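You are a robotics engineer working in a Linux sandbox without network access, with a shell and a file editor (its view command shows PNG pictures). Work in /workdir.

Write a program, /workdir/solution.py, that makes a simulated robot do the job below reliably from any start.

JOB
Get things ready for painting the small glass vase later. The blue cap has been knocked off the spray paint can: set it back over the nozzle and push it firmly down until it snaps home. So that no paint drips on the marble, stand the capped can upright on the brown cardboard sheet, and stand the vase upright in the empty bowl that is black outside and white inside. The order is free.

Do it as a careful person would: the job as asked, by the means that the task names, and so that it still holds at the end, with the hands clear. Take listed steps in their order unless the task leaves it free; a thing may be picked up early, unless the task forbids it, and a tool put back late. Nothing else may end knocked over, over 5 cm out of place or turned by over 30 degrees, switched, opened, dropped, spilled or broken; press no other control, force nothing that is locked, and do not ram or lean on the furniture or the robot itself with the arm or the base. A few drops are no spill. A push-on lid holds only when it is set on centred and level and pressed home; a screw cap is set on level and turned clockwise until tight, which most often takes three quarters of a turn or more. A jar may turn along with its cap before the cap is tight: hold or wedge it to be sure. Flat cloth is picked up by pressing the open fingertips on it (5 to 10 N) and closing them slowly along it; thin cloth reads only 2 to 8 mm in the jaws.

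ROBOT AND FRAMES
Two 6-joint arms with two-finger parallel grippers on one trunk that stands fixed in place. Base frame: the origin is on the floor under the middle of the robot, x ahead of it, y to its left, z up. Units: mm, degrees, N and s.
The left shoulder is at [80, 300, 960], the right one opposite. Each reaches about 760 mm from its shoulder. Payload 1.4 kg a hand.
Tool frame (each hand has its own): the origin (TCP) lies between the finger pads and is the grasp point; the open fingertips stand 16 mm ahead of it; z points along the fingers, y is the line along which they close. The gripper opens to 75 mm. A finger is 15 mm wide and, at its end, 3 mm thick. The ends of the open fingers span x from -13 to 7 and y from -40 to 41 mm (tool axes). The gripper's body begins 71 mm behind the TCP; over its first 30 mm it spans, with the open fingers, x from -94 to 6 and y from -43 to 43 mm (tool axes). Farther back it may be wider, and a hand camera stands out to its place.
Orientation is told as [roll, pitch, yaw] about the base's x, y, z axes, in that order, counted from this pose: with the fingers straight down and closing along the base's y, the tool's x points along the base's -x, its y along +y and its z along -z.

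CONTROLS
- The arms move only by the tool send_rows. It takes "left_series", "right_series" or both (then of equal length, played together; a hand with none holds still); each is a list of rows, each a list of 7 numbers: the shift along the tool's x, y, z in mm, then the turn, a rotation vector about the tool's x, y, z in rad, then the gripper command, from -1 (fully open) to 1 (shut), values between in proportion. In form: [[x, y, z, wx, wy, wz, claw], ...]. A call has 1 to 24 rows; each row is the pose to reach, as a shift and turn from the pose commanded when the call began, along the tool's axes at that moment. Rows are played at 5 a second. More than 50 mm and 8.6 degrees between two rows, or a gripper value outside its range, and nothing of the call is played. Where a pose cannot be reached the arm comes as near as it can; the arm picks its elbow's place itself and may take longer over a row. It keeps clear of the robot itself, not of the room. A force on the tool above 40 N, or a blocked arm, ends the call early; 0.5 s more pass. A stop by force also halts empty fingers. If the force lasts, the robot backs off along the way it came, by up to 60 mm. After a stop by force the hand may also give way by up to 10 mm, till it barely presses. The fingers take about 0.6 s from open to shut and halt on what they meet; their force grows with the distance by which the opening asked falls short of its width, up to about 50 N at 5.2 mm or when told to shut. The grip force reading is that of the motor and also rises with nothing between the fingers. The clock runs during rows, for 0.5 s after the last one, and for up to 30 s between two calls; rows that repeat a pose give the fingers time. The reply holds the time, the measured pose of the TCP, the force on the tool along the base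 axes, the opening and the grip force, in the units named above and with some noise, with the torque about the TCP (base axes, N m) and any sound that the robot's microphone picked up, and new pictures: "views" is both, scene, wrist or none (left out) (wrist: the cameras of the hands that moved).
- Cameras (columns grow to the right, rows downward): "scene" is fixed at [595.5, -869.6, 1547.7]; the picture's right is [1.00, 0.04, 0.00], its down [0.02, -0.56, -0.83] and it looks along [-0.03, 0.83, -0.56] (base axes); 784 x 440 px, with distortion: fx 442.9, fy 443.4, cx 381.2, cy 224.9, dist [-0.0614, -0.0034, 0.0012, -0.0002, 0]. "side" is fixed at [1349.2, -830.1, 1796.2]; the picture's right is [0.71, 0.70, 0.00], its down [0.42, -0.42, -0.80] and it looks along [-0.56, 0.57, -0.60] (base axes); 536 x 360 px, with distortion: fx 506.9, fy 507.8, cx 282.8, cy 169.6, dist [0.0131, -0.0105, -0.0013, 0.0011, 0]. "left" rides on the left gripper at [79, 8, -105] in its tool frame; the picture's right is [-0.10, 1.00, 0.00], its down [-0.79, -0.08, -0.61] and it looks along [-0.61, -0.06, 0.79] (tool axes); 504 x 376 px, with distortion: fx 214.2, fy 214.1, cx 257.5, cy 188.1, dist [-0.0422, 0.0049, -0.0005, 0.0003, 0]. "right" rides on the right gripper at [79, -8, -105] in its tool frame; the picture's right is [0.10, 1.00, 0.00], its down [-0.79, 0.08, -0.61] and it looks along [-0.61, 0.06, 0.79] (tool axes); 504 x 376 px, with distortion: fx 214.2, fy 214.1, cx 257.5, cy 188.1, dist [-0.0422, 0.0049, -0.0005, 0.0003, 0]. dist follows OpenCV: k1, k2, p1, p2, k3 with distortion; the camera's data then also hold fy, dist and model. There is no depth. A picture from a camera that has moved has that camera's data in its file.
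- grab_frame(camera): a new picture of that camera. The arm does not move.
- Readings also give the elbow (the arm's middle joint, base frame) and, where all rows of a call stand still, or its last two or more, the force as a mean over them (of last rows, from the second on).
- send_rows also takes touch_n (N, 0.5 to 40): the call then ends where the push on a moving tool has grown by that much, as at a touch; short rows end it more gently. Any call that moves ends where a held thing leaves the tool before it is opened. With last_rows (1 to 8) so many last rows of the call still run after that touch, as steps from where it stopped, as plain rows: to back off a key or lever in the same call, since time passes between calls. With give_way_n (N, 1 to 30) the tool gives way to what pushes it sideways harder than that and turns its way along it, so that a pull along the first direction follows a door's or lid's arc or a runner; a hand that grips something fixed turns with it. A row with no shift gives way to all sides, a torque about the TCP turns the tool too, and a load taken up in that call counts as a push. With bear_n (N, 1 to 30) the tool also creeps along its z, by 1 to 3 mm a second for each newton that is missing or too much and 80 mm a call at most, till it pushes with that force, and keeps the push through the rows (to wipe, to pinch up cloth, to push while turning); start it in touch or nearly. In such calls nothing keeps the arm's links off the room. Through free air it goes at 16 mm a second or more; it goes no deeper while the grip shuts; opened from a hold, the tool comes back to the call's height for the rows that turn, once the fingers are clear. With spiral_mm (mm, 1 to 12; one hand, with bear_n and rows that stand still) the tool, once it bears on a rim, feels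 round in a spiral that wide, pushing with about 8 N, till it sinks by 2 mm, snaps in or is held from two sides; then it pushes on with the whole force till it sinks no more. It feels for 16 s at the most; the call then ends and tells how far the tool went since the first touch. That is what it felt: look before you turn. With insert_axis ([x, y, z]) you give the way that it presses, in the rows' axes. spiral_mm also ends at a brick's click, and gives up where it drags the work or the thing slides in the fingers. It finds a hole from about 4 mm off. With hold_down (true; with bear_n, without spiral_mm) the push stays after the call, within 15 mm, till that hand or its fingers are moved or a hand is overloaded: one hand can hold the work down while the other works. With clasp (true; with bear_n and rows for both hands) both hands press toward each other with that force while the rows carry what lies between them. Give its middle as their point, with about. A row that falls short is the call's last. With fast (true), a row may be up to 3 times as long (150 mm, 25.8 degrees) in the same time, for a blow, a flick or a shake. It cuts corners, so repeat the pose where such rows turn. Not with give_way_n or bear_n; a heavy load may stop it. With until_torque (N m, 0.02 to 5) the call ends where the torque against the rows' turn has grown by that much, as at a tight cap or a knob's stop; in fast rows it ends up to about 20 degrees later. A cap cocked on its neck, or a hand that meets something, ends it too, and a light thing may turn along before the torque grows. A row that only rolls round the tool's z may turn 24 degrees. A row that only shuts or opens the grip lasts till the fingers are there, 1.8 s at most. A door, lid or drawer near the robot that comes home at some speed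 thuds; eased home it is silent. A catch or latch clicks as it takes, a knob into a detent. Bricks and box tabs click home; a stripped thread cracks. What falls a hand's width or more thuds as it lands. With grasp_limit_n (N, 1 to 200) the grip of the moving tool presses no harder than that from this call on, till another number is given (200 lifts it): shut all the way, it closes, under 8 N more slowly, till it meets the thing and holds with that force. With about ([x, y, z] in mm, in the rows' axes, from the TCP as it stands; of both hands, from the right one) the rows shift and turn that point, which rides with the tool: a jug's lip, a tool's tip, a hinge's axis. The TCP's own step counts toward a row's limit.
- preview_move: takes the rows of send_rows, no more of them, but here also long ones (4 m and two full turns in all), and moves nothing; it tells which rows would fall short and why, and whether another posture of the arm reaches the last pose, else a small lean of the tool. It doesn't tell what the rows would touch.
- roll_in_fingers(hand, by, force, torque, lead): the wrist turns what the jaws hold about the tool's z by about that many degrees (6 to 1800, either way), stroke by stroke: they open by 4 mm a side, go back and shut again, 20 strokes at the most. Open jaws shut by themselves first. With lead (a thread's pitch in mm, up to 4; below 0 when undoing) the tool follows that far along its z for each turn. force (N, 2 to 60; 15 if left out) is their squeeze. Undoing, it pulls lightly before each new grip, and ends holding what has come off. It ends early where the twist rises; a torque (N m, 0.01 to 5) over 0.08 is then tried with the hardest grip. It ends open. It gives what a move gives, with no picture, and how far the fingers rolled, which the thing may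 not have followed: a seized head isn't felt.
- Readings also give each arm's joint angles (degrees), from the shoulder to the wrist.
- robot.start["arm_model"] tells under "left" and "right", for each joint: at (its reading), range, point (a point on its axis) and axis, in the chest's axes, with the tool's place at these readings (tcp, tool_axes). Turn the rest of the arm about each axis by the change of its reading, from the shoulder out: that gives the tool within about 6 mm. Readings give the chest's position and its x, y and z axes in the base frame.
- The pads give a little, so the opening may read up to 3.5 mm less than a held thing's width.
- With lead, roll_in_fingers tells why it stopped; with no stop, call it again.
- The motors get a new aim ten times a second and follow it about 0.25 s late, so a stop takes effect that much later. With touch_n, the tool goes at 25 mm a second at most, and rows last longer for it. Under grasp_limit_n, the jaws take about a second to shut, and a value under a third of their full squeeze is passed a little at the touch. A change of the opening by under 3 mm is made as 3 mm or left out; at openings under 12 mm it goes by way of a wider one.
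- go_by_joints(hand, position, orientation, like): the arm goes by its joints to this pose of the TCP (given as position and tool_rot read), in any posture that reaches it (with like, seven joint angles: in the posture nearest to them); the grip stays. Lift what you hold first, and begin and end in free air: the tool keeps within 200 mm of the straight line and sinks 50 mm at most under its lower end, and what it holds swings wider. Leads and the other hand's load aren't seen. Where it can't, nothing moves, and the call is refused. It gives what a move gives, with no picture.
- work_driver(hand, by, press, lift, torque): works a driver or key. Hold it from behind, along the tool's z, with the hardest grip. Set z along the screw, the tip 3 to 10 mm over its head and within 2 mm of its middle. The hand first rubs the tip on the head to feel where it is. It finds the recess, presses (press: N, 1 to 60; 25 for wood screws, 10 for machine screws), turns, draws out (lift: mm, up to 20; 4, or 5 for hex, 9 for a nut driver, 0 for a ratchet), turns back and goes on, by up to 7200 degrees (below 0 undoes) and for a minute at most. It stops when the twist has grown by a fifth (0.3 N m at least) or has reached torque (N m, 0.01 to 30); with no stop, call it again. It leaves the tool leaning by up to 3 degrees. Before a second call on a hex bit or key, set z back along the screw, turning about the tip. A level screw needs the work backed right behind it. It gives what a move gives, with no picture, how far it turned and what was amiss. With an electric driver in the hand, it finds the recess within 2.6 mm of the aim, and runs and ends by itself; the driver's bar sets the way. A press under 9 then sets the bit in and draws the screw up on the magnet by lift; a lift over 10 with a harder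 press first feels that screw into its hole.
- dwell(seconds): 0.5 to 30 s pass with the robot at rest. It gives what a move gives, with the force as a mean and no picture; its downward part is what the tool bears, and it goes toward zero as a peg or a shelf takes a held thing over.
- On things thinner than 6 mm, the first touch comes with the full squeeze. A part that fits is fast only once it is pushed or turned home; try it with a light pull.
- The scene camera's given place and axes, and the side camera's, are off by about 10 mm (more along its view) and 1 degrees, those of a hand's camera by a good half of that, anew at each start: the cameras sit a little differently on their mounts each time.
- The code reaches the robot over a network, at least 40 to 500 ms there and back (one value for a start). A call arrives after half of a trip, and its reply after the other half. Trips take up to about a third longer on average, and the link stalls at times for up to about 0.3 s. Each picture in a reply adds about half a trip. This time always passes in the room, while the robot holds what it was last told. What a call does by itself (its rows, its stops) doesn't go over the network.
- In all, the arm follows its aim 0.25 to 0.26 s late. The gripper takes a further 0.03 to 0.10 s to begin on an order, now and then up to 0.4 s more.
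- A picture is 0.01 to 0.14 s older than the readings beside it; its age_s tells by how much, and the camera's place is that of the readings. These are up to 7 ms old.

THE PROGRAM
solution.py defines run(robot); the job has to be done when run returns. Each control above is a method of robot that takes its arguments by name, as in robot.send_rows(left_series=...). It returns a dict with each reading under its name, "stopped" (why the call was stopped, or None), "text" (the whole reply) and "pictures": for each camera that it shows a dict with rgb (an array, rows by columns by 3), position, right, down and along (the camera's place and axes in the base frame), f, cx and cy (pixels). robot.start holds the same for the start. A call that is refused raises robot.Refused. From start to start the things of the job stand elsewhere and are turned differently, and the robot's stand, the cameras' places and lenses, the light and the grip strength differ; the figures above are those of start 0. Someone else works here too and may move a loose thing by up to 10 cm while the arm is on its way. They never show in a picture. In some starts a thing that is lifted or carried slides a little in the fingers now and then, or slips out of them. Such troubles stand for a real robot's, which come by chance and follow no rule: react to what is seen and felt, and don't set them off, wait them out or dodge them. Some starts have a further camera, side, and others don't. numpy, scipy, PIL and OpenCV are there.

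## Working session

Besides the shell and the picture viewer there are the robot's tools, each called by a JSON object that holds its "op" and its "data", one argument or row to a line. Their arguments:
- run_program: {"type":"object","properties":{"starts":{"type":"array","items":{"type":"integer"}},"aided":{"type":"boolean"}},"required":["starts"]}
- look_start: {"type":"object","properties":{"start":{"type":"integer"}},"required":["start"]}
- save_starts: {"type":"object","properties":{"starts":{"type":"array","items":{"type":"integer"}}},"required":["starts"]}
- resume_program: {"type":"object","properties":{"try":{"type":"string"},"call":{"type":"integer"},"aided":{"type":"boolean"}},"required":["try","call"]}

Start 0 reads:
time: 0.0
left_position: [396.4, 301.2, 885.4]
left_tool_rot: [-0.4, 0.1, 0.1]
left_contact_force: [0.2, 0.3, -0.5]
left_moment: [-0.02, -0.01, 0.01]
left_opening: 75.0
left_grip_force: 0.0
left_joint angles: [-0.3, 26.7, 0.0, 93.3, 60.1, 89.6, -0.3]
left_elbow: [199.0, 301.1, 1196.0]
right_position: [397.1, -299.7, 884.6]
right_tool_rot: [0.4, 0.0, 0.2]
right_contact_force: [0.1, 0.0, 0.5]
right_moment: [-0.02, 0.02, 0.01]
right_opening: 75.0
right_grip_force: 0.0
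right_joint angles: [-0.1, 26.7, 0.0, 93.4, 59.9, 89.6, -0.3]
right_elbow: [199.0, -300.0, 1195.9]
chest position: [0.2, -0.0, 960.1]
chest axes: [[1.0, 0.0, 0.0], [0.0, 1.0, 0.0], [0.0, 0.0, 1.0]]
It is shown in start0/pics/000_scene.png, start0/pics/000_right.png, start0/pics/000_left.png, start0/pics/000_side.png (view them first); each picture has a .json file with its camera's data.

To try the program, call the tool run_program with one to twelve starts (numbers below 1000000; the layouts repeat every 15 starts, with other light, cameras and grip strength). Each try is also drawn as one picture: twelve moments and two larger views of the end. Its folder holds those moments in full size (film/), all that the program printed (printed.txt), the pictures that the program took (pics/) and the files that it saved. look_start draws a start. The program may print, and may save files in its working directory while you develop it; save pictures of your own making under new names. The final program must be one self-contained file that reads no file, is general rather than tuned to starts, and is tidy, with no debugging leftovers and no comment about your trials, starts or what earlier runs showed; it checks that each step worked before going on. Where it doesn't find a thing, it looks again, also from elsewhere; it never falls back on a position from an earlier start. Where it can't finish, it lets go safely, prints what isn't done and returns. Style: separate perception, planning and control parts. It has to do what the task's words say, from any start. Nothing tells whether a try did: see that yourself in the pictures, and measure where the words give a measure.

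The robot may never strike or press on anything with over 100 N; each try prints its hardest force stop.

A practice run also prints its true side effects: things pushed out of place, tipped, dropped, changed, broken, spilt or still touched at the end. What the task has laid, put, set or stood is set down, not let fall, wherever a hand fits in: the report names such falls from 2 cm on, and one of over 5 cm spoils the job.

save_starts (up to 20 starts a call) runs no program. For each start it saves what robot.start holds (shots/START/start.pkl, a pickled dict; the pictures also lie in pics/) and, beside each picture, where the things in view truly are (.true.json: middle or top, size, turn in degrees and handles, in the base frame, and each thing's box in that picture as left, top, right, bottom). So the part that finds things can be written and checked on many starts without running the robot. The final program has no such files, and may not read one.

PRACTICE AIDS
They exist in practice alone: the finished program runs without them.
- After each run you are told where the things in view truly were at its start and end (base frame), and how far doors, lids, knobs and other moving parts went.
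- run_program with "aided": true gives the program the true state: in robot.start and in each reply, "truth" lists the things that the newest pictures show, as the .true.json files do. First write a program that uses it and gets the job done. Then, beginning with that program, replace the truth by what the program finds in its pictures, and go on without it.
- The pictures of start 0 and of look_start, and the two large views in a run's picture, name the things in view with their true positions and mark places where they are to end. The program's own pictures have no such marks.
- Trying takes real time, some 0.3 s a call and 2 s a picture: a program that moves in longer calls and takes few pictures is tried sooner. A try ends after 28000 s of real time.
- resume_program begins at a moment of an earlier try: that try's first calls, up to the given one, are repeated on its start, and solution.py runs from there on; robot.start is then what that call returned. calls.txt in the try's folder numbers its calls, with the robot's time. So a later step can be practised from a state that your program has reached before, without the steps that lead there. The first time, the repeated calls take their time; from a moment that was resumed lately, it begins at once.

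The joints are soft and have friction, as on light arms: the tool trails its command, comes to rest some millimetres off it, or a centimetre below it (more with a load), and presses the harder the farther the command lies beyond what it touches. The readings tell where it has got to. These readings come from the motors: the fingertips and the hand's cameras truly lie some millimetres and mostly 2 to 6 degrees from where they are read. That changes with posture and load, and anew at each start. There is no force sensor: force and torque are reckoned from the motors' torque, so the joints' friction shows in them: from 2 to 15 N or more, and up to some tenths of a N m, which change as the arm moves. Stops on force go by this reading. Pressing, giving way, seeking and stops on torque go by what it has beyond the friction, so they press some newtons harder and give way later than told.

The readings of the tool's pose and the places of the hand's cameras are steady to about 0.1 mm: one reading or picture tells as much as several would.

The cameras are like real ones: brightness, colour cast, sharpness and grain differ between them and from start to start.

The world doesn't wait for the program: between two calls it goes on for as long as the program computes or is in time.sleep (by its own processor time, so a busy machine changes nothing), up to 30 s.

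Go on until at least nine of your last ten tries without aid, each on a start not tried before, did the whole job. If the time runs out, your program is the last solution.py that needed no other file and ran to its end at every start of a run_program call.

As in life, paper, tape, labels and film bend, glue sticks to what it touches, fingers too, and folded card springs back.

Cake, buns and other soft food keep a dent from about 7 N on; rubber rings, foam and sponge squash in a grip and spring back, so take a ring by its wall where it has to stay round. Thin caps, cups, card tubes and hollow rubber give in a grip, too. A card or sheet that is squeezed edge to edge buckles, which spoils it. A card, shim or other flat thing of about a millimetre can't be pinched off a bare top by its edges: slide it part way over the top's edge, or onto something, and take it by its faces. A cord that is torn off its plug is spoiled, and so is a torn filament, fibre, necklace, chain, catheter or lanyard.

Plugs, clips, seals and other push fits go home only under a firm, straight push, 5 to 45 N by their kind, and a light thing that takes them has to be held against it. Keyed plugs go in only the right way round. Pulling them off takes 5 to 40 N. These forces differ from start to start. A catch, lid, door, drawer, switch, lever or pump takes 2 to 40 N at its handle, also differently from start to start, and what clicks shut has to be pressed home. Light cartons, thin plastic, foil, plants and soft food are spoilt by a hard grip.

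```bash
cd /workdir; ls -laR . | head -50; cat start0/pics/*.json; nproc; free -g; python3 -c "import cv2, scipy, numpy; print(cv2.__version__, scipy.__version__, numpy.__version__)"; pip list 2>/dev/null
```

```text
.:
total 16
drwxr-xr-x  4 agent agent 4096 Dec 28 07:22 .
drwxr-xr-x 22 root  root  4096 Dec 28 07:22 ..
drwxr-xr-x  2 agent agent 4096 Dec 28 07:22 pics
drwxr-xr-x  3 agent agent 4096 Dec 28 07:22 start0

./pics:
total 8
drwxr-xr-x 2 agent agent 4096 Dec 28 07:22 .
drwxr-xr-x 4 agent agent 4096 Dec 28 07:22 ..

./start0:
total 12
drwxr-xr-x 3 agent agent 4096 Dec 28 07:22 .
drwxr-xr-x 4 agent agent 4096 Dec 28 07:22 ..
drwxr-xr-x 2 agent agent 4096 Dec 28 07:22 pics

./start0/pics:
total 1340
drwxr-xr-x 2 agent agent   4096 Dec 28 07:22 .
drwxr-xr-x 3 agent agent   4096 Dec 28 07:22 ..
-rw-r--r-- 1 agent agent    276 Jan  1  1970 000_left.json
-rw-r--r-- 1 agent agent 275109 Jan  1  1970 000_left.png
-rw-r--r-- 1 agent agent    274 Jan  1  1970 000_right.json
-rw-r--r-- 1 agent agent 232247 Jan  1  1970 000_right.png
-rw-r--r-- 1 agent agent    275 Jan  1  1970 000_scene.json
-rw-r--r-- 1 agent agent 508849 Jan  1  1970 000_scene.png
-rw-r--r-- 1 agent agent    276 Jan  1  1970 000_side.json
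-rw-r--r-- 1 agent agent 320505 Jan  1  1970 000_side.png
{"position": [317.6, 309.7, 991.0], "right": [0.0971, 0.9953, -0.0057], "down": [0.7874, -0.0733, 0.6122], "along": [0.6088, -0.0639, -0.7908], "f": 214.2, "cx": 257.5, "cy": 188.1, "fy": 214.1, "dist": [-0.0422, 0.0049, -0.0005, 0.0003, 0], "model": "radial", "age_s": 0.033}{"position": [317.4, -308.6, 989.5], "right": [-0.1002, 0.9949, 0.0075], "down": [0.7859, 0.0745, 0.614], "along": [0.6103, 0.0674, -0.7893], "f": 214.2, "cx": 257.5, "cy": 188.1, "fy": 214.1, "dist": [-0.0422, 0.0049, -0.0005, 0.0003, 0], "model": "radial", "age_s": 0.037}{"position": [595.5, -869.6, 1547.7], "right": [0.9991, 0.0413, 0.0], "down": [0.0231, -0.5581, -0.8295], "along": [-0.0343, 0.8288, -0.5585], "f": 442.9, "cx": 381.2, "cy": 224.9, "fy": 443.4, "dist": [-0.0614, -0.0034, 0.0012, -0.0002, 0], "model": "radial", "age_s": 0.12}{"position": [1349.2, -830.1, 1796.2], "right": [0.7106, 0.7036, 0.0], "down": [0.4195, -0.4237, -0.8028], "along": [-0.5648, 0.5705, -0.5963], "f": 506.9, "cx": 282.8, "cy": 169.6, "fy": 507.8, "dist": [0.0131, -0.0105, -0.0013, 0.0011, 0], "model": "radial", "age_s": 0.105}2
               total        used        free      shared  buff/cache   available
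Mem:               3           0           3           0           0           3
Swap:              0           0           0
4.12.0 1.16.1 2.3.5
```

View /workdir/start0/pics/000_scene.png

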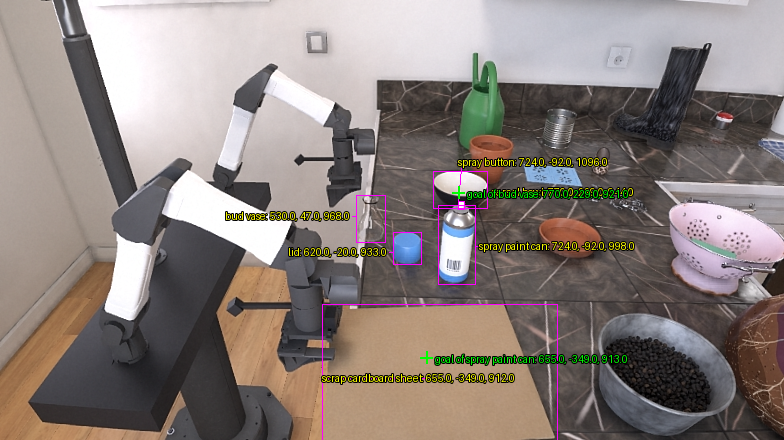

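View /workdir/start0/pics/000_side.png

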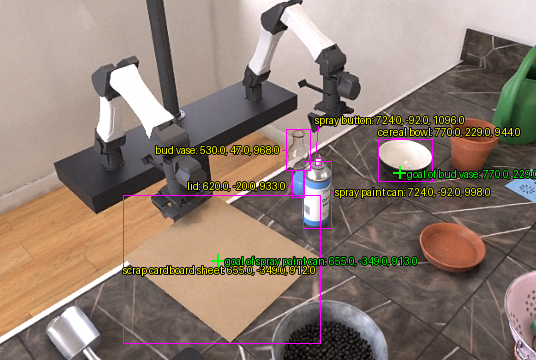

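View /workdir/start0/pics/000_left.png

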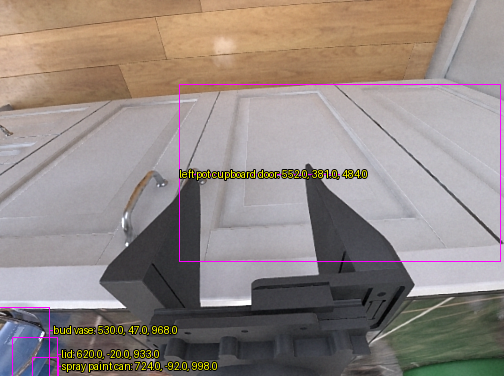

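View /workdir/start0/pics/000_right.png

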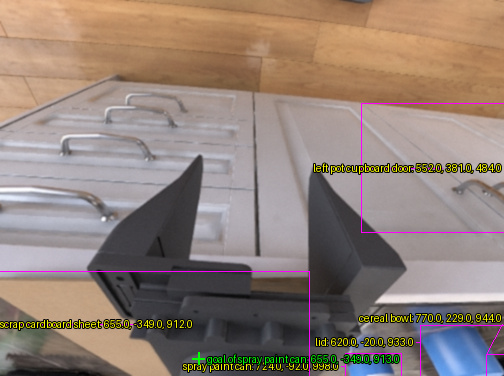

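{"op": "save_starts", "data": {
  "starts": [0,1,2,3,4,5,6,7,8,9,10,11,12,13,14,15,16,17,18,19]
}}

```text
shots/0: start.pkl, pics/000_scene.true.json, pics/000_right.true.json, pics/000_left.true.json, pics/000_side.true.json
shots/1: start.pkl, pics/000_scene.true.json, pics/000_right.true.json, pics/000_left.true.json, pics/000_side.true.json
shots/2: start.pkl, pics/000_scene.true.json, pics/000_right.true.json, pics/000_left.true.json, pics/000_side.true.json
shots/3: start.pkl, pics/000_scene.true.json, pics/000_right.true.json, pics/000_left.true.json, pics/000_side.true.json
shots/4: start.pkl, pics/000_scene.true.json, pics/000_right.true.json, pics/000_left.true.json, pics/000_side.true.json
shots/5: start.pkl, pics/000_scene.true.json, pics/000_right.true.json, pics/000_left.true.json, pics/000_side.true.json
shots/6: start.pkl, pics/000_scene.true.json, pics/000_right.true.json, pics/000_left.true.json, pics/000_side.true.json
shots/7: start.pkl, pics/000_scene.true.json, pics/000_right.true.json, pics/000_left.true.json, pics/000_side.true.json
shots/8: start.pkl, pics/000_scene.true.json, pics/000_right.true.json, pics/000_left.true.json, pics/000_side.true.json
shots/9: start.pkl, pics/000_scene.true.json, pics/000_right.true.json, pics/000_left.true.json, pics/000_side.true.json
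shots/10: start.pkl, pics/000_scene.true.json, pics/000_right.true.json, pics/000_left.true.json, pics/000_side.true.json
shots/11: start.pkl, pics/000_scene.true.json, pics/000_right.true.json, pics/000_left.true.json, pics/000_side.true.json
shots/12: start.pkl, pics/000_scene.true.json, pics/000_right.true.json, pics/000_left.true.json, pics/000_side.true.json
shots/13: start.pkl, pics/000_scene.true.json, pics/000_right.true.json, pics/000_left.true.json, pics/000_side.true.json
shots/14: start.pkl, pics/000_scene.true.json, pics/000_right.true.json, pics/000_left.true.json, pics/000_side.true.json
shots/15: start.pkl, pics/000_scene.true.json, pics/000_right.true.json, pics/000_left.true.json, pics/000_side.true.json
shots/16: start.pkl, pics/000_scene.true.json, pics/000_right.true.json, pics/000_left.true.json, pics/000_side.true.json
shots/17: start.pkl, pics/000_scene.true.json, pics/000_right.true.json, pics/000_left.true.json, pics/000_side.true.json
shots/18: start.pkl, pics/000_scene.true.json, pics/000_right.true.json, pics/000_left.true.json, pics/000_side.true.json
shots/19: start.pkl, pics/000_scene.true.json, pics/000_right.true.json, pics/000_left.true.json, pics/000_side.true.json
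```

```bash
cd /workdir; ls shots/0 shots/0/pics; cat shots/0/pics/000_scene.true.json; echo; python3 -c "
import pickle,numpy as np
d=pickle.load(open('shots/0/start.pkl','rb'))
for k,v in d.items():
    if k=='pictures':
        for c,p in v.items(): print(c,{a:(b.shape if hasattr(b,'shape') else b) for a,b in p.items()})
    else: print(k,':',v)
"
```

```text
shots/0:
pics
start.pkl

shots/0/pics:
000_left.json
000_left.png
000_left.true.json
000_right.json
000_right.png
000_right.true.json
000_scene.json
000_scene.png
000_scene.true.json
000_side.json
000_side.png
000_side.true.json
{"time_s": 0.0, "things": [{"name": "spray paint can", "centre": [724.0, -92.0, 998.0], "size": [66.0, 66.0, 177.0], "yaw": 108.0, "tilt": 0, "foot_top_z": [910.0, 1087.0], "box": [438, 205, 475, 284]}, {"name": "spray card", "top": [655.0, -349.0, 913.0], "size": [200.0, 160.0], "yaw": -175.0}, {"name": "bud vase", "centre": [530.0, 47.0, 968.0], "size": [70.0, 68.0, 116.0], "yaw": 87.0, "tilt": 0, "foot_top_z": [910.0, 1026.0], "box": [356, 195, 385, 242]}, {"name": "cereal bowl", "centre": [770.0, 229.0, 944.0], "size": [150.0, 148.0, 68.0], "yaw": 3.0, "tilt": 0, "foot_top_z": [910.0, 978.0], "box": [433, 171, 487, 208]}, {"name": "scrap cardboard sheet", "centre": [655.0, -349.0, 912.0], "size": [360.0, 300.0, 4.0], "yaw": -175.0, "tilt": 0, "foot_top_z": [910.0, 913.0], "box": [322, 304, 557, 450]}, {"name": "lid", "centre": [620.0, -20.0, 933.0], "size": [68.0, 68.0, 46.0], "yaw": -90.0, "tilt": 0, "foot_top_z": [910.0, 956.0], "box": [393, 232, 421, 264]}, {"name": "left pot cupboard door", "centre": [552.0, 381.0, 484.0], "handles": [[503.0, 197.0, 745.0]], "moves": "turns", "axis": [0.0, 0.0, -1.0], "pivot": [543.0, 601.0, 484.0], "now": 0.0, "shut_open": [0.0, 108.0]}, {"name":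 "spray button", "centre": [724.0, -92.0, 1096.0], "moves": "slides", "axis": [0.0, 0.0, -1.0], "now": -0.0, "shut_open": [0.0, 3.0], "box": [458, 201, 464, 209]}]}
stopped : None
text : time: 0.0
left_position: [396.4, 301.2, 885.4]
left_tool_rot: [-0.4, 0.1, 0.1]
left_contact_force: [0.2, 0.3, -0.5]
left_moment: [-0.02, -0.01, 0.01]
left_opening: 75.0
left_grip_force: 0.0
left_joint angles: [-0.3, 26.7, 0.0, 93.3, 60.1, 89.6, -0.3]
left_elbow: [199.0, 301.1, 1196.0]
right_position: [397.1, -299.7, 884.6]
right_tool_rot: [0.4, 0.0, 0.2]
right_contact_force: [0.1, 0.0, 0.5]
right_moment: [-0.02, 0.02, 0.01]
right_opening: 75.0
right_grip_force: 0.0
right_joint angles: [-0.1, 26.7, 0.0, 93.4, 59.9, 89.6, -0.3]
right_elbow: [199.0, -300.0, 1195.9]
chest position: [0.2, -0.0, 960.1]
chest axes: [[1.0, 0.0, 0.0], [0.0, 1.0, 0.0], [0.0, 0.0, 1.0]]
time : 0.0
left_position : [396.4, 301.2, 885.4]
left_tool_rot : [-0.4, 0.1, 0.1]
left_contact_force : [0.2, 0.3, -0.5]
left_moment : [-0.02, -0.01, 0.01]
left_opening : 75.0
left_grip_force : 0.0
left_joint angles : [-0.3, 26.7, 0.0, 93.3, 60.1, 89.6, -0.3]
left_elbow : [199.0, 301.1, 1196.0]
right_position : [397.1, -299.7, 884.6]
right_tool_rot : [0.4, 0.0, 0.2]
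right_contact_force : [0.1, 0.0, 0.5]
right_moment : [-0.02, 0.02, 0.01]
right_opening : 75.0
right_grip_force : 0.0
right_joint angles : [-0.1, 26.7, 0.0, 93.4, 59.9, 89.6, -0.3]
right_elbow : [199.0, -300.0, 1195.9]
chest position : [0.2, -0.0, 960.1]
chest axes : [[1.0, 0.0, 0.0], [0.0, 1.0, 0.0], [0.0, 0.0, 1.0]]
scene {'position': (3,), 'right': (3,), 'down': (3,), 'along': (3,), 'f': 442.9, 'cx': 381.2, 'cy': 224.9, 'fy': 443.4, 'dist': (5,), 'model': 'radial', 'age_s': 0.12, 'rgb': (440, 784, 3)}
right {'position': (3,), 'right': (3,), 'down': (3,), 'along': (3,), 'f': 214.2, 'cx': 257.5, 'cy': 188.1, 'fy': 214.1, 'dist': (5,), 'model': 'radial', 'age_s': 0.037, 'rgb': (376, 504, 3)}
left {'position': (3,), 'right': (3,), 'down': (3,), 'along': (3,), 'f': 214.2, 'cx': 257.5, 'cy': 188.1, 'fy': 214.1, 'dist': (5,), 'model': 'radial', 'age_s': 0.033, 'rgb': (376, 504, 3)}
side {'position': (3,), 'right': (3,), 'down': (3,), 'along': (3,), 'f': 506.9, 'cx': 282.8, 'cy': 169.6, 'fy': 507.8, 'dist': (5,), 'model': 'radial', 'age_s': 0.105, 'rgb': (360, 536, 3)}
arm_model : {'left': {'at': [-0.33, 26.68, 0.0, 93.26, 60.13, 89.63, -0.28], 'range': [[-148.0, 173.0], [-88.0, 118.0], [0.0, 0.0], [2.0, 175.0], [-88.0, 88.0], [2.0, 178.0], [-118.0, 118.0]], 'point': [[60.0, 300.0, -40.9], [80.0, 300.1, 0.0], [80.0, 300.1, 0.0], [198.5, 300.8, 235.9], [440.8, 302.2, 165.6], [480.2, 302.4, 91.5], [440.6, 302.0, 56.3]], 'axis': [[0.0, 0.0, -1.0], [-0.0058, 1.0, 0.0], [0.0, 0.0, 0.0], [-0.0058, 1.0, 0.0], [-0.0058, 1.0, 0.0], [1.0, 0.0058, -0.0014], [0.0013, 0.0065, 1.0]], 'slides': [False, False, False, False, False, False, False], 'tcp': [396.5, 301.1, -74.6], 'tool_axes': [[-1.0, -0.0009, 0.0013], [-0.0009, 1.0, -0.0065], [-0.0013, -0.0065, -1.0]]}, 'right': {'at': [-0.12, 26.73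, 0.0, 93.37, 59.86, 89.62, -0.29], 'range': [[-148.0, 173.0], [-88.0, 118.0], [0.0, 0.0], [2.0, 175.0], [-88.0, 88.0], [2.0, 178.0], [-118.0, 118.0]], 'point': [[60.0, -300.0, -40.9], [80.0, -300.0, 0.0], [80.0, -300.0, 0.0], [198.7, -300.3, 235.8], [440.8, -300.8, 164.8], [480.3, -300.9, 90.8], [440.9, -300.6, 55.5]], 'axis': [[0.0, 0.0, 1.0], [0.0021, 1.0, 0.0], [0.0, 0.0, 0.0], [0.0021, 1.0, 0.0], [0.0021, 1.0, 0.0], [-1.0, 0.0021, -0.0007], [0.0007, 0.0066, -1.0]], 'slides': [False, False, False, False, False, False, False], 'tcp': [397.0, -299.8, -75.5], 'tool_axes': [[-1.0, -0.0029, -0.0007], [-0.0029, 1.0, 0.0066], [0.0007, 0.0066, -1.0]]}}
```

```bash
cd /workdir; python3 -c "
import pickle,numpy as np,json,glob
for s in range(20):
    d=pickle.load(open(f'shots/{s}/start.pkl','rb'))
    th={}
    for f in glob.glob(f'shots/{s}/pics/*.true.json'):
        for t in json.load(open(f))['things']: th[t['name']]=t
    print('== ',s,list(d['pictures']),d['left_position'],d['right_position'],d['chest position'], 'scene',d['pictures']['scene']['position'], d['pictures']['scene']['f'],d['pictures']['scene']['rgb'].shape, d['pictures']['left']['f'],d['pictures']['left']['rgb'].shape)
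    for n,t in th.items():
        if 'size' in t: print('    ',n,t.get('centre',t.get('top')),t['size'],t['yaw'],t.get('tilt'),t.get('foot_top_z'))
"
python3 -c "
from PIL import Image
for k in range(4):
    W=Image.new('RGB',(784*2,440*2))
    for i in range(4):
        im=Image.open(f'/workdir/shots/{k*4+i}/pics/000_scene.png'); W.paste(im,((i%2)*784,(i//2)*440))
    W.save(f'/workdir/pics/m{k}.png')
"
```

```text
==  0 ['scene', 'right', 'left', 'side'] [396.4, 301.2, 885.4] [397.1, -299.7, 884.6] [0.2, -0.0, 960.1] scene [ 595.5 -869.6 1547.7] 442.9 (440, 784, 3) 214.2 (376, 504, 3)
     spray paint can [724.0, -92.0, 998.0] [66.0, 66.0, 177.0] 108.0 0 [910.0, 1087.0]
     spray card [655.0, -349.0, 913.0] [200.0, 160.0] -175.0 None None
     bud vase [530.0, 47.0, 968.0] [70.0, 68.0, 116.0] 87.0 0 [910.0, 1026.0]
     cereal bowl [770.0, 229.0, 944.0] [150.0, 148.0, 68.0] 3.0 0 [910.0, 978.0]
     scrap cardboard sheet [655.0, -349.0, 912.0] [360.0, 300.0, 4.0] -175.0 0 [910.0, 913.0]
     lid [620.0, -20.0, 933.0] [68.0, 68.0, 46.0] -90.0 0 [910.0, 956.0]
==  1 ['scene', 'right', 'left', 'side'] [396.5, 303.3, 886.4] [397.8, -300.3, 885.5] [0.1, -0.1, 960.0] scene [ 313.  -712.3 1718. ] 511.3 (440, 784, 3) 214.2 (376, 504, 3)
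     spray paint can [493.0, -118.0, 998.0] [66.0, 66.0, 177.0] 122.0 0 [910.0, 1087.0]
     spray card [645.0, -345.0, 913.0] [200.0, 160.0] 0.0 None None
     bud vase [488.0, 81.0, 968.0] [70.0, 68.0, 116.0] -139.0 0 [910.0, 1026.0]
     cereal bowl [696.0, 52.0, 944.0] [150.0, 148.0, 68.0] 177.0 0 [910.0, 978.0]
     scrap cardboard sheet [645.0, -345.0, 912.0] [360.0, 300.0, 4.0] 0.0 0 [910.0, 913.0]
     lid [570.0, -20.0, 933.0] [68.0, 68.0, 46.0] -90.0 0 [910.0, 956.0]
     potting scoop [600.0, -700.0, 931.0] [219.0, 75.0, 41.0] 0.0 0 [910.0, 951.0]
==  2 ['scene', 'right', 'left', 'side'] [396.7, 297.2, 885.7] [308.6, -300.1, 884.9] [0.2, 0.1, 959.9] scene [1270.5 -411.9 1532.6] 516.1 (440, 784, 3) 214.2 (376, 504, 3)
     spray paint can [604.0, -118.0, 998.0] [66.0, 66.0, 177.0] 162.0 0 [910.0, 1087.0]
     spray card [602.0, -376.0, 913.0] [200.0, 160.0] -179.0 None None
     bud vase [523.0, 183.0, 968.0] [70.0, 68.0, 116.0] -102.0 0 [910.0, 1026.0]
     cereal bowl [685.0, 194.0, 944.0] [150.0, 148.0, 68.0] 51.0 0 [910.0, 978.0]
     scrap cardboard sheet [602.0, -376.0, 912.0] [360.0, 300.0, 4.0] -179.0 0 [910.0, 913.0]
     lid [570.0, -20.0, 933.0] [68.0, 68.0, 46.0] -90.0 0 [910.0, 956.0]
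==  3 ['scene', 'right', 'left', 'side'] [397.6, 302.7, 886.5] [398.0, -300.8, 884.9] [-0.1, 0.1, 959.9] scene [  69.  -909.2 1944.3] 579.5 (440, 784, 3) 214.2 (376, 504, 3)
     spray paint can [624.0, -171.0, 998.0] [66.0, 66.0, 177.0] -75.0 0 [910.0, 1087.0]
     spray card [702.0, -400.0, 913.0] [200.0, 160.0] -3.0 None None
     bud vase [564.0, 101.0, 968.0] [70.0, 68.0, 116.0] -87.0 0 [910.0, 1026.0]
     cereal bowl [723.0, 60.0, 944.0] [150.0, 148.0, 68.0] -90.0 0 [910.0, 978.0]
     scrap cardboard sheet [702.0, -400.0, 912.0] [360.0, 300.0, 4.0] -3.0 0 [910.0, 913.0]
     lid [620.0, -70.0, 933.0] [68.0, 68.0, 46.0] -90.0 0 [910.0, 956.0]
==  4 ['scene', 'right', 'left', 'side'] [300.3, 246.0, 884.7] [300.3, -243.8, 884.4] [-0.2, 0.1, 960.1] scene [ 961.6  507.  2133. ] 579.5 (440, 784, 3) 214.2 (376, 504, 3)
     spray paint can [531.0, -155.0, 998.0] [66.0, 66.0, 177.0] -101.0 0 [910.0, 1087.0]
     spray card [545.0, -345.0, 913.0] [200.0, 160.0] 0.0 None None
     bud vase [561.0, 76.0, 968.0] [70.0, 68.0, 116.0] 90.0 0 [910.0, 1026.0]
     cereal bowl [548.0, 254.0, 944.0] [150.0, 148.0, 68.0] 147.0 0 [910.0, 978.0]
     scrap cardboard sheet [545.0, -345.0, 912.0] [360.0, 300.0, 4.0] 0.0 0 [910.0, 913.0]
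     lid [470.0, -20.0, 933.0] [68.0, 68.0, 46.0] -90.0 0 [910.0, 956.0]
==  5 ['scene', 'right', 'left', 'side'] [397.3, 303.5, 885.5] [396.8, -302.8, 884.6] [0.1, 0.0, 960.2] scene [ 247.2  455.3 1821.6] 431.2 (440, 784, 3) 214.2 (376, 504, 3)
     spray paint can [505.0, -114.0, 998.0] [66.0, 66.0, 177.0] -135.0 0 [910.0, 1087.0]
     spray card [645.0, -345.0, 913.0] [200.0, 160.0] 0.0 None None
     bud vase [520.0, 191.0, 968.0] [70.0, 68.0, 116.0] -61.0 0 [910.0, 1026.0]
     cereal bowl [671.0, 164.0, 944.0] [150.0, 148.0, 68.0] -83.0 0 [910.0, 978.0]
     scrap cardboard sheet [645.0, -345.0, 912.0] [360.0, 300.0, 4.0] 0.0 0 [910.0, 913.0]
     lid [570.0, -20.0, 933.0] [68.0, 68.0, 46.0] -90.0 0 [910.0, 956.0]
     potting scoop [600.0, -700.0, 931.0] [219.0, 75.0, 41.0] 0.0 0 [910.0, 951.0]
==  6 ['scene', 'right', 'left', 'side'] [306.6, 302.4, 884.7] [305.9, -300.9, 884.5] [-0.2, 0.0, 959.9] scene [ -35.2 -944.6 1831.5] 579.5 (440, 784, 3) 214.2 (376, 504, 3)
     spray paint can [549.0, -117.0, 998.0] [66.0, 66.0, 177.0] 16.0 0 [910.0, 1087.0]
     spray card [595.0, -345.0, 913.0] [200.0, 160.0] 0.0 None None
     bud vase [633.0, 61.0, 968.0] [70.0, 68.0, 116.0] 123.0 0 [910.0, 1026.0]
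     cereal bowl [561.0, 250.0, 944.0] [150.0, 148.0, 68.0] 158.0 0 [910.0, 978.0]
     scrap cardboard sheet [595.0, -345.0, 912.0] [360.0, 300.0, 4.0] 0.0 0 [910.0, 913.0]
     lid [520.0, -20.0, 933.0] [68.0, 68.0, 46.0] -90.0 0 [910.0, 956.0]
==  7 ['scene', 'right', 'left', 'side'] [394.6, 300.6, 892.5] [397.6, -297.2, 886.9] [0.1, -0.0, 960.1] scene [  81.1 -511.9 1744.2] 458.3 (440, 784, 3) 214.2 (376, 504, 3)
     spray paint can [558.0, -64.0, 998.0] [66.0, 66.0, 177.0] 59.0 0 [910.0, 1087.0]
     spray card [713.0, -317.0, 913.0] [200.0, 160.0] -178.0 None None
     bud vase [534.0, 220.0, 968.0] [70.0, 68.0, 116.0] -135.0 0 [910.0, 1026.0]
     cereal bowl [711.0, 260.0, 944.0] [150.0, 148.0, 68.0] 36.0 0 [910.0, 978.0]
     scrap cardboard sheet [713.0, -317.0, 912.0] [360.0, 300.0, 4.0] -178.0 0 [910.0, 913.0]
     lid [620.0, 30.0, 933.0] [68.0, 68.0, 46.0] -90.0 0 [910.0, 956.0]
     potting scoop [650.0, -650.0, 931.0] [219.0, 75.0, 41.0] 0.0 0 [910.0, 951.0]
==  8 ['scene', 'right', 'left', 'side'] [397.1, 299.4, 885.4] [397.6, -303.3, 883.8] [-0.1, 0.1, 960.1] scene [1012.9  286.9 1816. ] 514.0 (440, 784, 3) 214.2 (376, 504, 3)
     spray paint can [550.0, -112.0, 998.0] [66.0, 66.0, 177.0] 153.0 0 [910.0, 1087.0]
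     spray card [648.0, -348.0, 913.0] [200.0, 160.0] 178.0 None None
     bud vase [596.0, 207.0, 968.0] [70.0, 68.0, 116.0] 88.0 0 [910.0, 1026.0]
     cereal bowl [751.0, 143.0, 944.0] [150.0, 148.0, 68.0] 123.0 0 [910.0, 978.0]
     scrap cardboard sheet [648.0, -348.0, 912.0] [360.0, 300.0, 4.0] 178.0 0 [910.0, 913.0]
     lid [620.0, -20.0, 933.0] [68.0, 68.0, 46.0] -90.0 0 [910.0, 956.0]
==  9 ['scene', 'right', 'left', 'side'] [396.1, 301.9, 885.3] [307.0, -298.5, 884.1] [0.1, 0.1, 960.1] scene [ 589.9 -648.3 1840.8] 432.8 (440, 784, 3) 214.2 (376, 504, 3)
     spray paint can [617.0, -141.0, 998.0] [66.0, 66.0, 177.0] 25.0 0 [910.0, 1087.0]
     spray card [575.0, -385.0, 913.0] [200.0, 160.0] 87.0 None None
     bud vase [496.0, 183.0, 968.0] [70.0, 68.0, 116.0] 9.0 0 [910.0, 1026.0]
     cereal bowl [710.0, 104.0, 944.0] [150.0, 148.0, 68.0] 164.0 0 [910.0, 978.0]
     scrap cardboard sheet [575.0, -385.0, 912.0] [360.0, 300.0, 4.0] 87.0 0 [910.0, 913.0]
     lid [570.0, -20.0, 933.0] [68.0, 68.0, 46.0] -90.0 0 [910.0, 956.0]
==  10 ['scene', 'right', 'left', 'side'] [393.5, 301.4, 892.0] [398.7, -301.1, 884.9] [0.1, 0.0, 960.0] scene [ 469.3 -751.9 1667.1] 460.5 (440, 784, 3) 214.2 (376, 504, 3)
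     spray paint can [669.0, -108.0, 998.0] [66.0, 66.0, 177.0] -70.0 0 [910.0, 1087.0]
     spray card [645.0, -345.0, 913.0] [200.0, 160.0] 0.0 None None
     bud vase [558.0, 185.0, 968.0] [70.0, 68.0, 116.0] 149.0 0 [910.0, 1026.0]
     cereal bowl [709.0, 83.0, 944.0] [150.0, 148.0, 68.0] -84.0 0 [910.0, 978.0]
     scrap cardboard sheet [645.0, -345.0, 912.0] [360.0, 300.0, 4.0] 0.0 0 [910.0, 913.0]
     lid [570.0, -20.0, 933.0] [68.0, 68.0, 46.0] -90.0 0 [910.0, 956.0]
     potting scoop [600.0, -700.0, 931.0] [219.0, 75.0, 41.0] 0.0 0 [910.0, 951.0]
==  11 ['scene', 'right', 'left', 'side'] [306.3, 300.3, 1033.2] [237.0, -463.1, 1034.6] [-0.3, -0.0, 960.0] scene [ 134.2 -639.9 1723.8] 395.5 (440, 784, 3) 214.2 (376, 504, 3)
     spray paint can [563.0, 25.0, 998.0] [66.0, 66.0, 177.0] 22.0 0 [910.0, 1087.0]
     spray card [483.0, -223.0, 913.0] [200.0, 160.0] -3.0 None None
     bud vase [389.0, 234.0, 968.0] [70.0, 68.0, 116.0] 123.0 0 [910.0, 1026.0]
     cereal bowl [546.0, 240.0, 944.0] [150.0, 148.0, 68.0] -4.0 0 [910.0, 978.0]
     lid [420.0, 130.0, 933.0] [68.0, 68.0, 46.0] -90.0 0 [910.0, 956.0]
     potting scoop [450.0, -550.0, 931.0] [219.0, 75.0, 41.0] 0.0 0 [910.0, 951.0]
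     scrap cardboard sheet [483.0, -223.0, 912.0] [360.0, 300.0, 4.0] -3.0 0 [910.0, 913.0]
     ball of twine [620.0, -660.0, 945.0] [73.0, 73.0, 70.0] -90.0 0 [910.0, 980.0]
==  12 ['scene', 'right', 'left', 'side'] [302.5, 297.9, 892.8] [299.2, -244.3, 884.5] [0.0, 0.2, 959.9] scene [ 258.3 -639.2 1755.2] 467.5 (440, 784, 3) 214.2 (376, 504, 3)
     spray paint can [596.0, -76.0, 998.0] [66.0, 66.0, 177.0] -160.0 0 [910.0, 1087.0]
     spray card [545.0, -345.0, 913.0] [200.0, 160.0] 0.0 None None
     bud vase [437.0, 223.0, 968.0] [70.0, 68.0, 116.0] -169.0 0 [910.0, 1026.0]
     cereal bowl [617.0, 157.0, 944.0] [150.0, 148.0, 68.0] 51.0 0 [910.0, 978.0]
     scrap cardboard sheet [545.0, -345.0, 912.0] [360.0, 300.0, 4.0] 0.0 0 [910.0, 913.0]
     lid [470.0, -20.0, 933.0] [68.0, 68.0, 46.0] -90.0 0 [910.0, 956.0]
     clay plant pot [730.0, 400.0, 969.0] [132.0, 132.0, 119.0] -90.0 0 [910.0, 1029.0]
==  13 ['scene', 'right', 'left', 'side'] [397.8, 299.6, 885.7] [397.7, -297.0, 884.6] [0.1, 0.2, 959.9] scene [ 256.7 -547.4 1817.6] 453.6 (440, 784, 3) 214.2 (376, 504, 3)
     spray paint can [706.0, -121.0, 998.0] [66.0, 66.0, 177.0] 64.0 0 [910.0, 1087.0]
     spray card [720.0, -361.0, 913.0] [200.0, 160.0] -5.0 None None
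     bud vase [545.0, 136.0, 968.0] [70.0, 68.0, 116.0] -165.0 0 [910.0, 1026.0]
     cereal bowl [722.0, 181.0, 944.0] [150.0, 148.0, 68.0] 95.0 0 [910.0, 978.0]
     scrap cardboard sheet [720.0, -361.0, 912.0] [360.0, 300.0, 4.0] -5.0 0 [910.0, 913.0]
     lid [620.0, -20.0, 933.0] [68.0, 68.0, 46.0] -90.0 0 [910.0, 956.0]
==  14 ['scene', 'right', 'left', 'side'] [306.2, 298.2, 885.1] [306.7, -300.6, 884.4] [0.0, 0.0, 960.0] scene [ -47.1 -641.4 2057.1] 579.5 (440, 784, 3) 214.2 (376, 504, 3)
     spray paint can [605.0, -62.0, 998.0] [66.0, 66.0, 177.0] -27.0 0 [910.0, 1087.0]
     spray card [581.0, -315.0, 913.0] [200.0, 160.0] -179.0 None None
     bud vase [431.0, 201.0, 968.0] [70.0, 68.0, 116.0] 1.0 0 [910.0, 1026.0]
     cereal bowl [653.0, 143.0, 944.0] [150.0, 148.0, 68.0] -81.0 0 [910.0, 978.0]
     scrap cardboard sheet [581.0, -315.0, 912.0] [360.0, 300.0, 4.0] -179.0 0 [910.0, 913.0]
     lid [520.0, 30.0, 933.0] [68.0, 68.0, 46.0] -90.0 0 [910.0, 956.0]
     potting scoop [550.0, -650.0, 931.0] [219.0, 75.0, 41.0] 0.0 0 [910.0, 951.0]
==  15 ['scene', 'right', 'left', 'side'] [396.8, 303.3, 885.5] [397.0, -300.6, 884.4] [0.1, 0.1, 960.1] scene [ 613.4 -777.  1688.8] 423.0 (440, 784, 3) 214.2 (376, 504, 3)
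     spray paint can [724.0, -92.0, 998.0] [66.0, 66.0, 177.0] 108.0 0 [910.0, 1087.0]
     spray card [655.0, -349.0, 913.0] [200.0, 160.0] -175.0 None None
     bud vase [530.0, 47.0, 968.0] [70.0, 68.0, 116.0] 87.0 0 [910.0, 1026.0]
     cereal bowl [770.0, 229.0, 944.0] [150.0, 148.0, 68.0] 3.0 0 [910.0, 978.0]
     scrap cardboard sheet [655.0, -349.0, 912.0] [360.0, 300.0, 4.0] -175.0 0 [910.0, 913.0]
     lid [620.0, -20.0, 933.0] [68.0, 68.0, 46.0] -90.0 0 [910.0, 956.0]
==  16 ['scene', 'right', 'left', 'side'] [397.1, 303.1, 884.9] [397.1, -303.0, 884.4] [0.2, 0.1, 960.0] scene [ 233.9  427.6 1829.3] 579.5 (440, 784, 3) 214.2 (376, 504, 3)
     spray paint can [493.0, -118.0, 998.0] [66.0, 66.0, 177.0] 122.0 0 [910.0, 1087.0]
     spray card [645.0, -345.0, 913.0] [200.0, 160.0] 0.0 None None
     bud vase [488.0, 81.0, 968.0] [70.0, 68.0, 116.0] -139.0 0 [910.0, 1026.0]
     cereal bowl [696.0, 52.0, 944.0] [150.0, 148.0, 68.0] 177.0 0 [910.0, 978.0]
     scrap cardboard sheet [645.0, -345.0, 912.0] [360.0, 300.0, 4.0] 0.0 0 [910.0, 913.0]
     lid [570.0, -20.0, 933.0] [68.0, 68.0, 46.0] -90.0 0 [910.0, 956.0]
     potting scoop [600.0, -700.0, 931.0] [219.0, 75.0, 41.0] 0.0 0 [910.0, 951.0]
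==  17 ['scene', 'right', 'left', 'side'] [396.1, 299.1, 885.6] [308.0, -302.1, 884.7] [0.1, 0.1, 959.9] scene [ 146.9 -698.4 1627.3] 441.6 (440, 784, 3) 214.2 (376, 504, 3)
     spray paint can [604.0, -118.0, 998.0] [66.0, 66.0, 177.0] 162.0 0 [910.0, 1087.0]
     spray card [602.0, -376.0, 913.0] [200.0, 160.0] -179.0 None None
     bud vase [523.0, 183.0, 968.0] [70.0, 68.0, 116.0] -102.0 0 [910.0, 1026.0]
     cereal bowl [685.0, 194.0, 944.0] [150.0, 148.0, 68.0] 51.0 0 [910.0, 978.0]
     scrap cardboard sheet [602.0, -376.0, 912.0] [360.0, 300.0, 4.0] -179.0 0 [910.0, 913.0]
     lid [570.0, -20.0, 933.0] [68.0, 68.0, 46.0] -90.0 0 [910.0, 956.0]
==  18 ['scene', 'right', 'left', 'side'] [396.5, 300.4, 885.0] [398.0, -300.8, 884.2] [-0.1, 0.2, 960.0] scene [ 209.8 -712.4 1688.3] 487.9 (440, 784, 3) 214.2 (376, 504, 3)
     spray paint can [624.0, -171.0, 998.0] [66.0, 66.0, 177.0] -75.0 0 [910.0, 1087.0]
     spray card [702.0, -400.0, 913.0] [200.0, 160.0] -3.0 None None
     bud vase [564.0, 101.0, 968.0] [70.0, 68.0, 116.0] -87.0 0 [910.0, 1026.0]
     cereal bowl [723.0, 60.0, 944.0] [150.0, 148.0, 68.0] -90.0 0 [910.0, 978.0]
     scrap cardboard sheet [702.0, -400.0, 912.0] [360.0, 300.0, 4.0] -3.0 0 [910.0, 913.0]
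     lid [620.0, -70.0, 933.0] [68.0, 68.0, 46.0] -90.0 0 [910.0, 956.0]
==  19 ['scene', 'right', 'left', 'side'] [299.8, 243.9, 884.8] [300.7, -245.4, 884.4] [-0.2, 0.0, 959.9] scene [ 469.   742.4 1603.7] 464.6 (440, 784, 3) 214.2 (376, 504, 3)
     spray paint can [531.0, -155.0, 998.0] [66.0, 66.0, 177.0] -101.0 0 [910.0, 1087.0]
     spray card [545.0, -345.0, 913.0] [200.0, 160.0] 0.0 None None
     bud vase [561.0, 76.0, 968.0] [70.0, 68.0, 116.0] 90.0 0 [910.0, 1026.0]
     cereal bowl [548.0, 254.0, 944.0] [150.0, 148.0, 68.0] 147.0 0 [910.0, 978.0]
     scrap cardboard sheet [545.0, -345.0, 912.0] [360.0, 300.0, 4.0] 0.0 0 [910.0, 913.0]
     lid [470.0, -20.0, 933.0] [68.0, 68.0, 46.0] -90.0 0 [910.0, 956.0]
```

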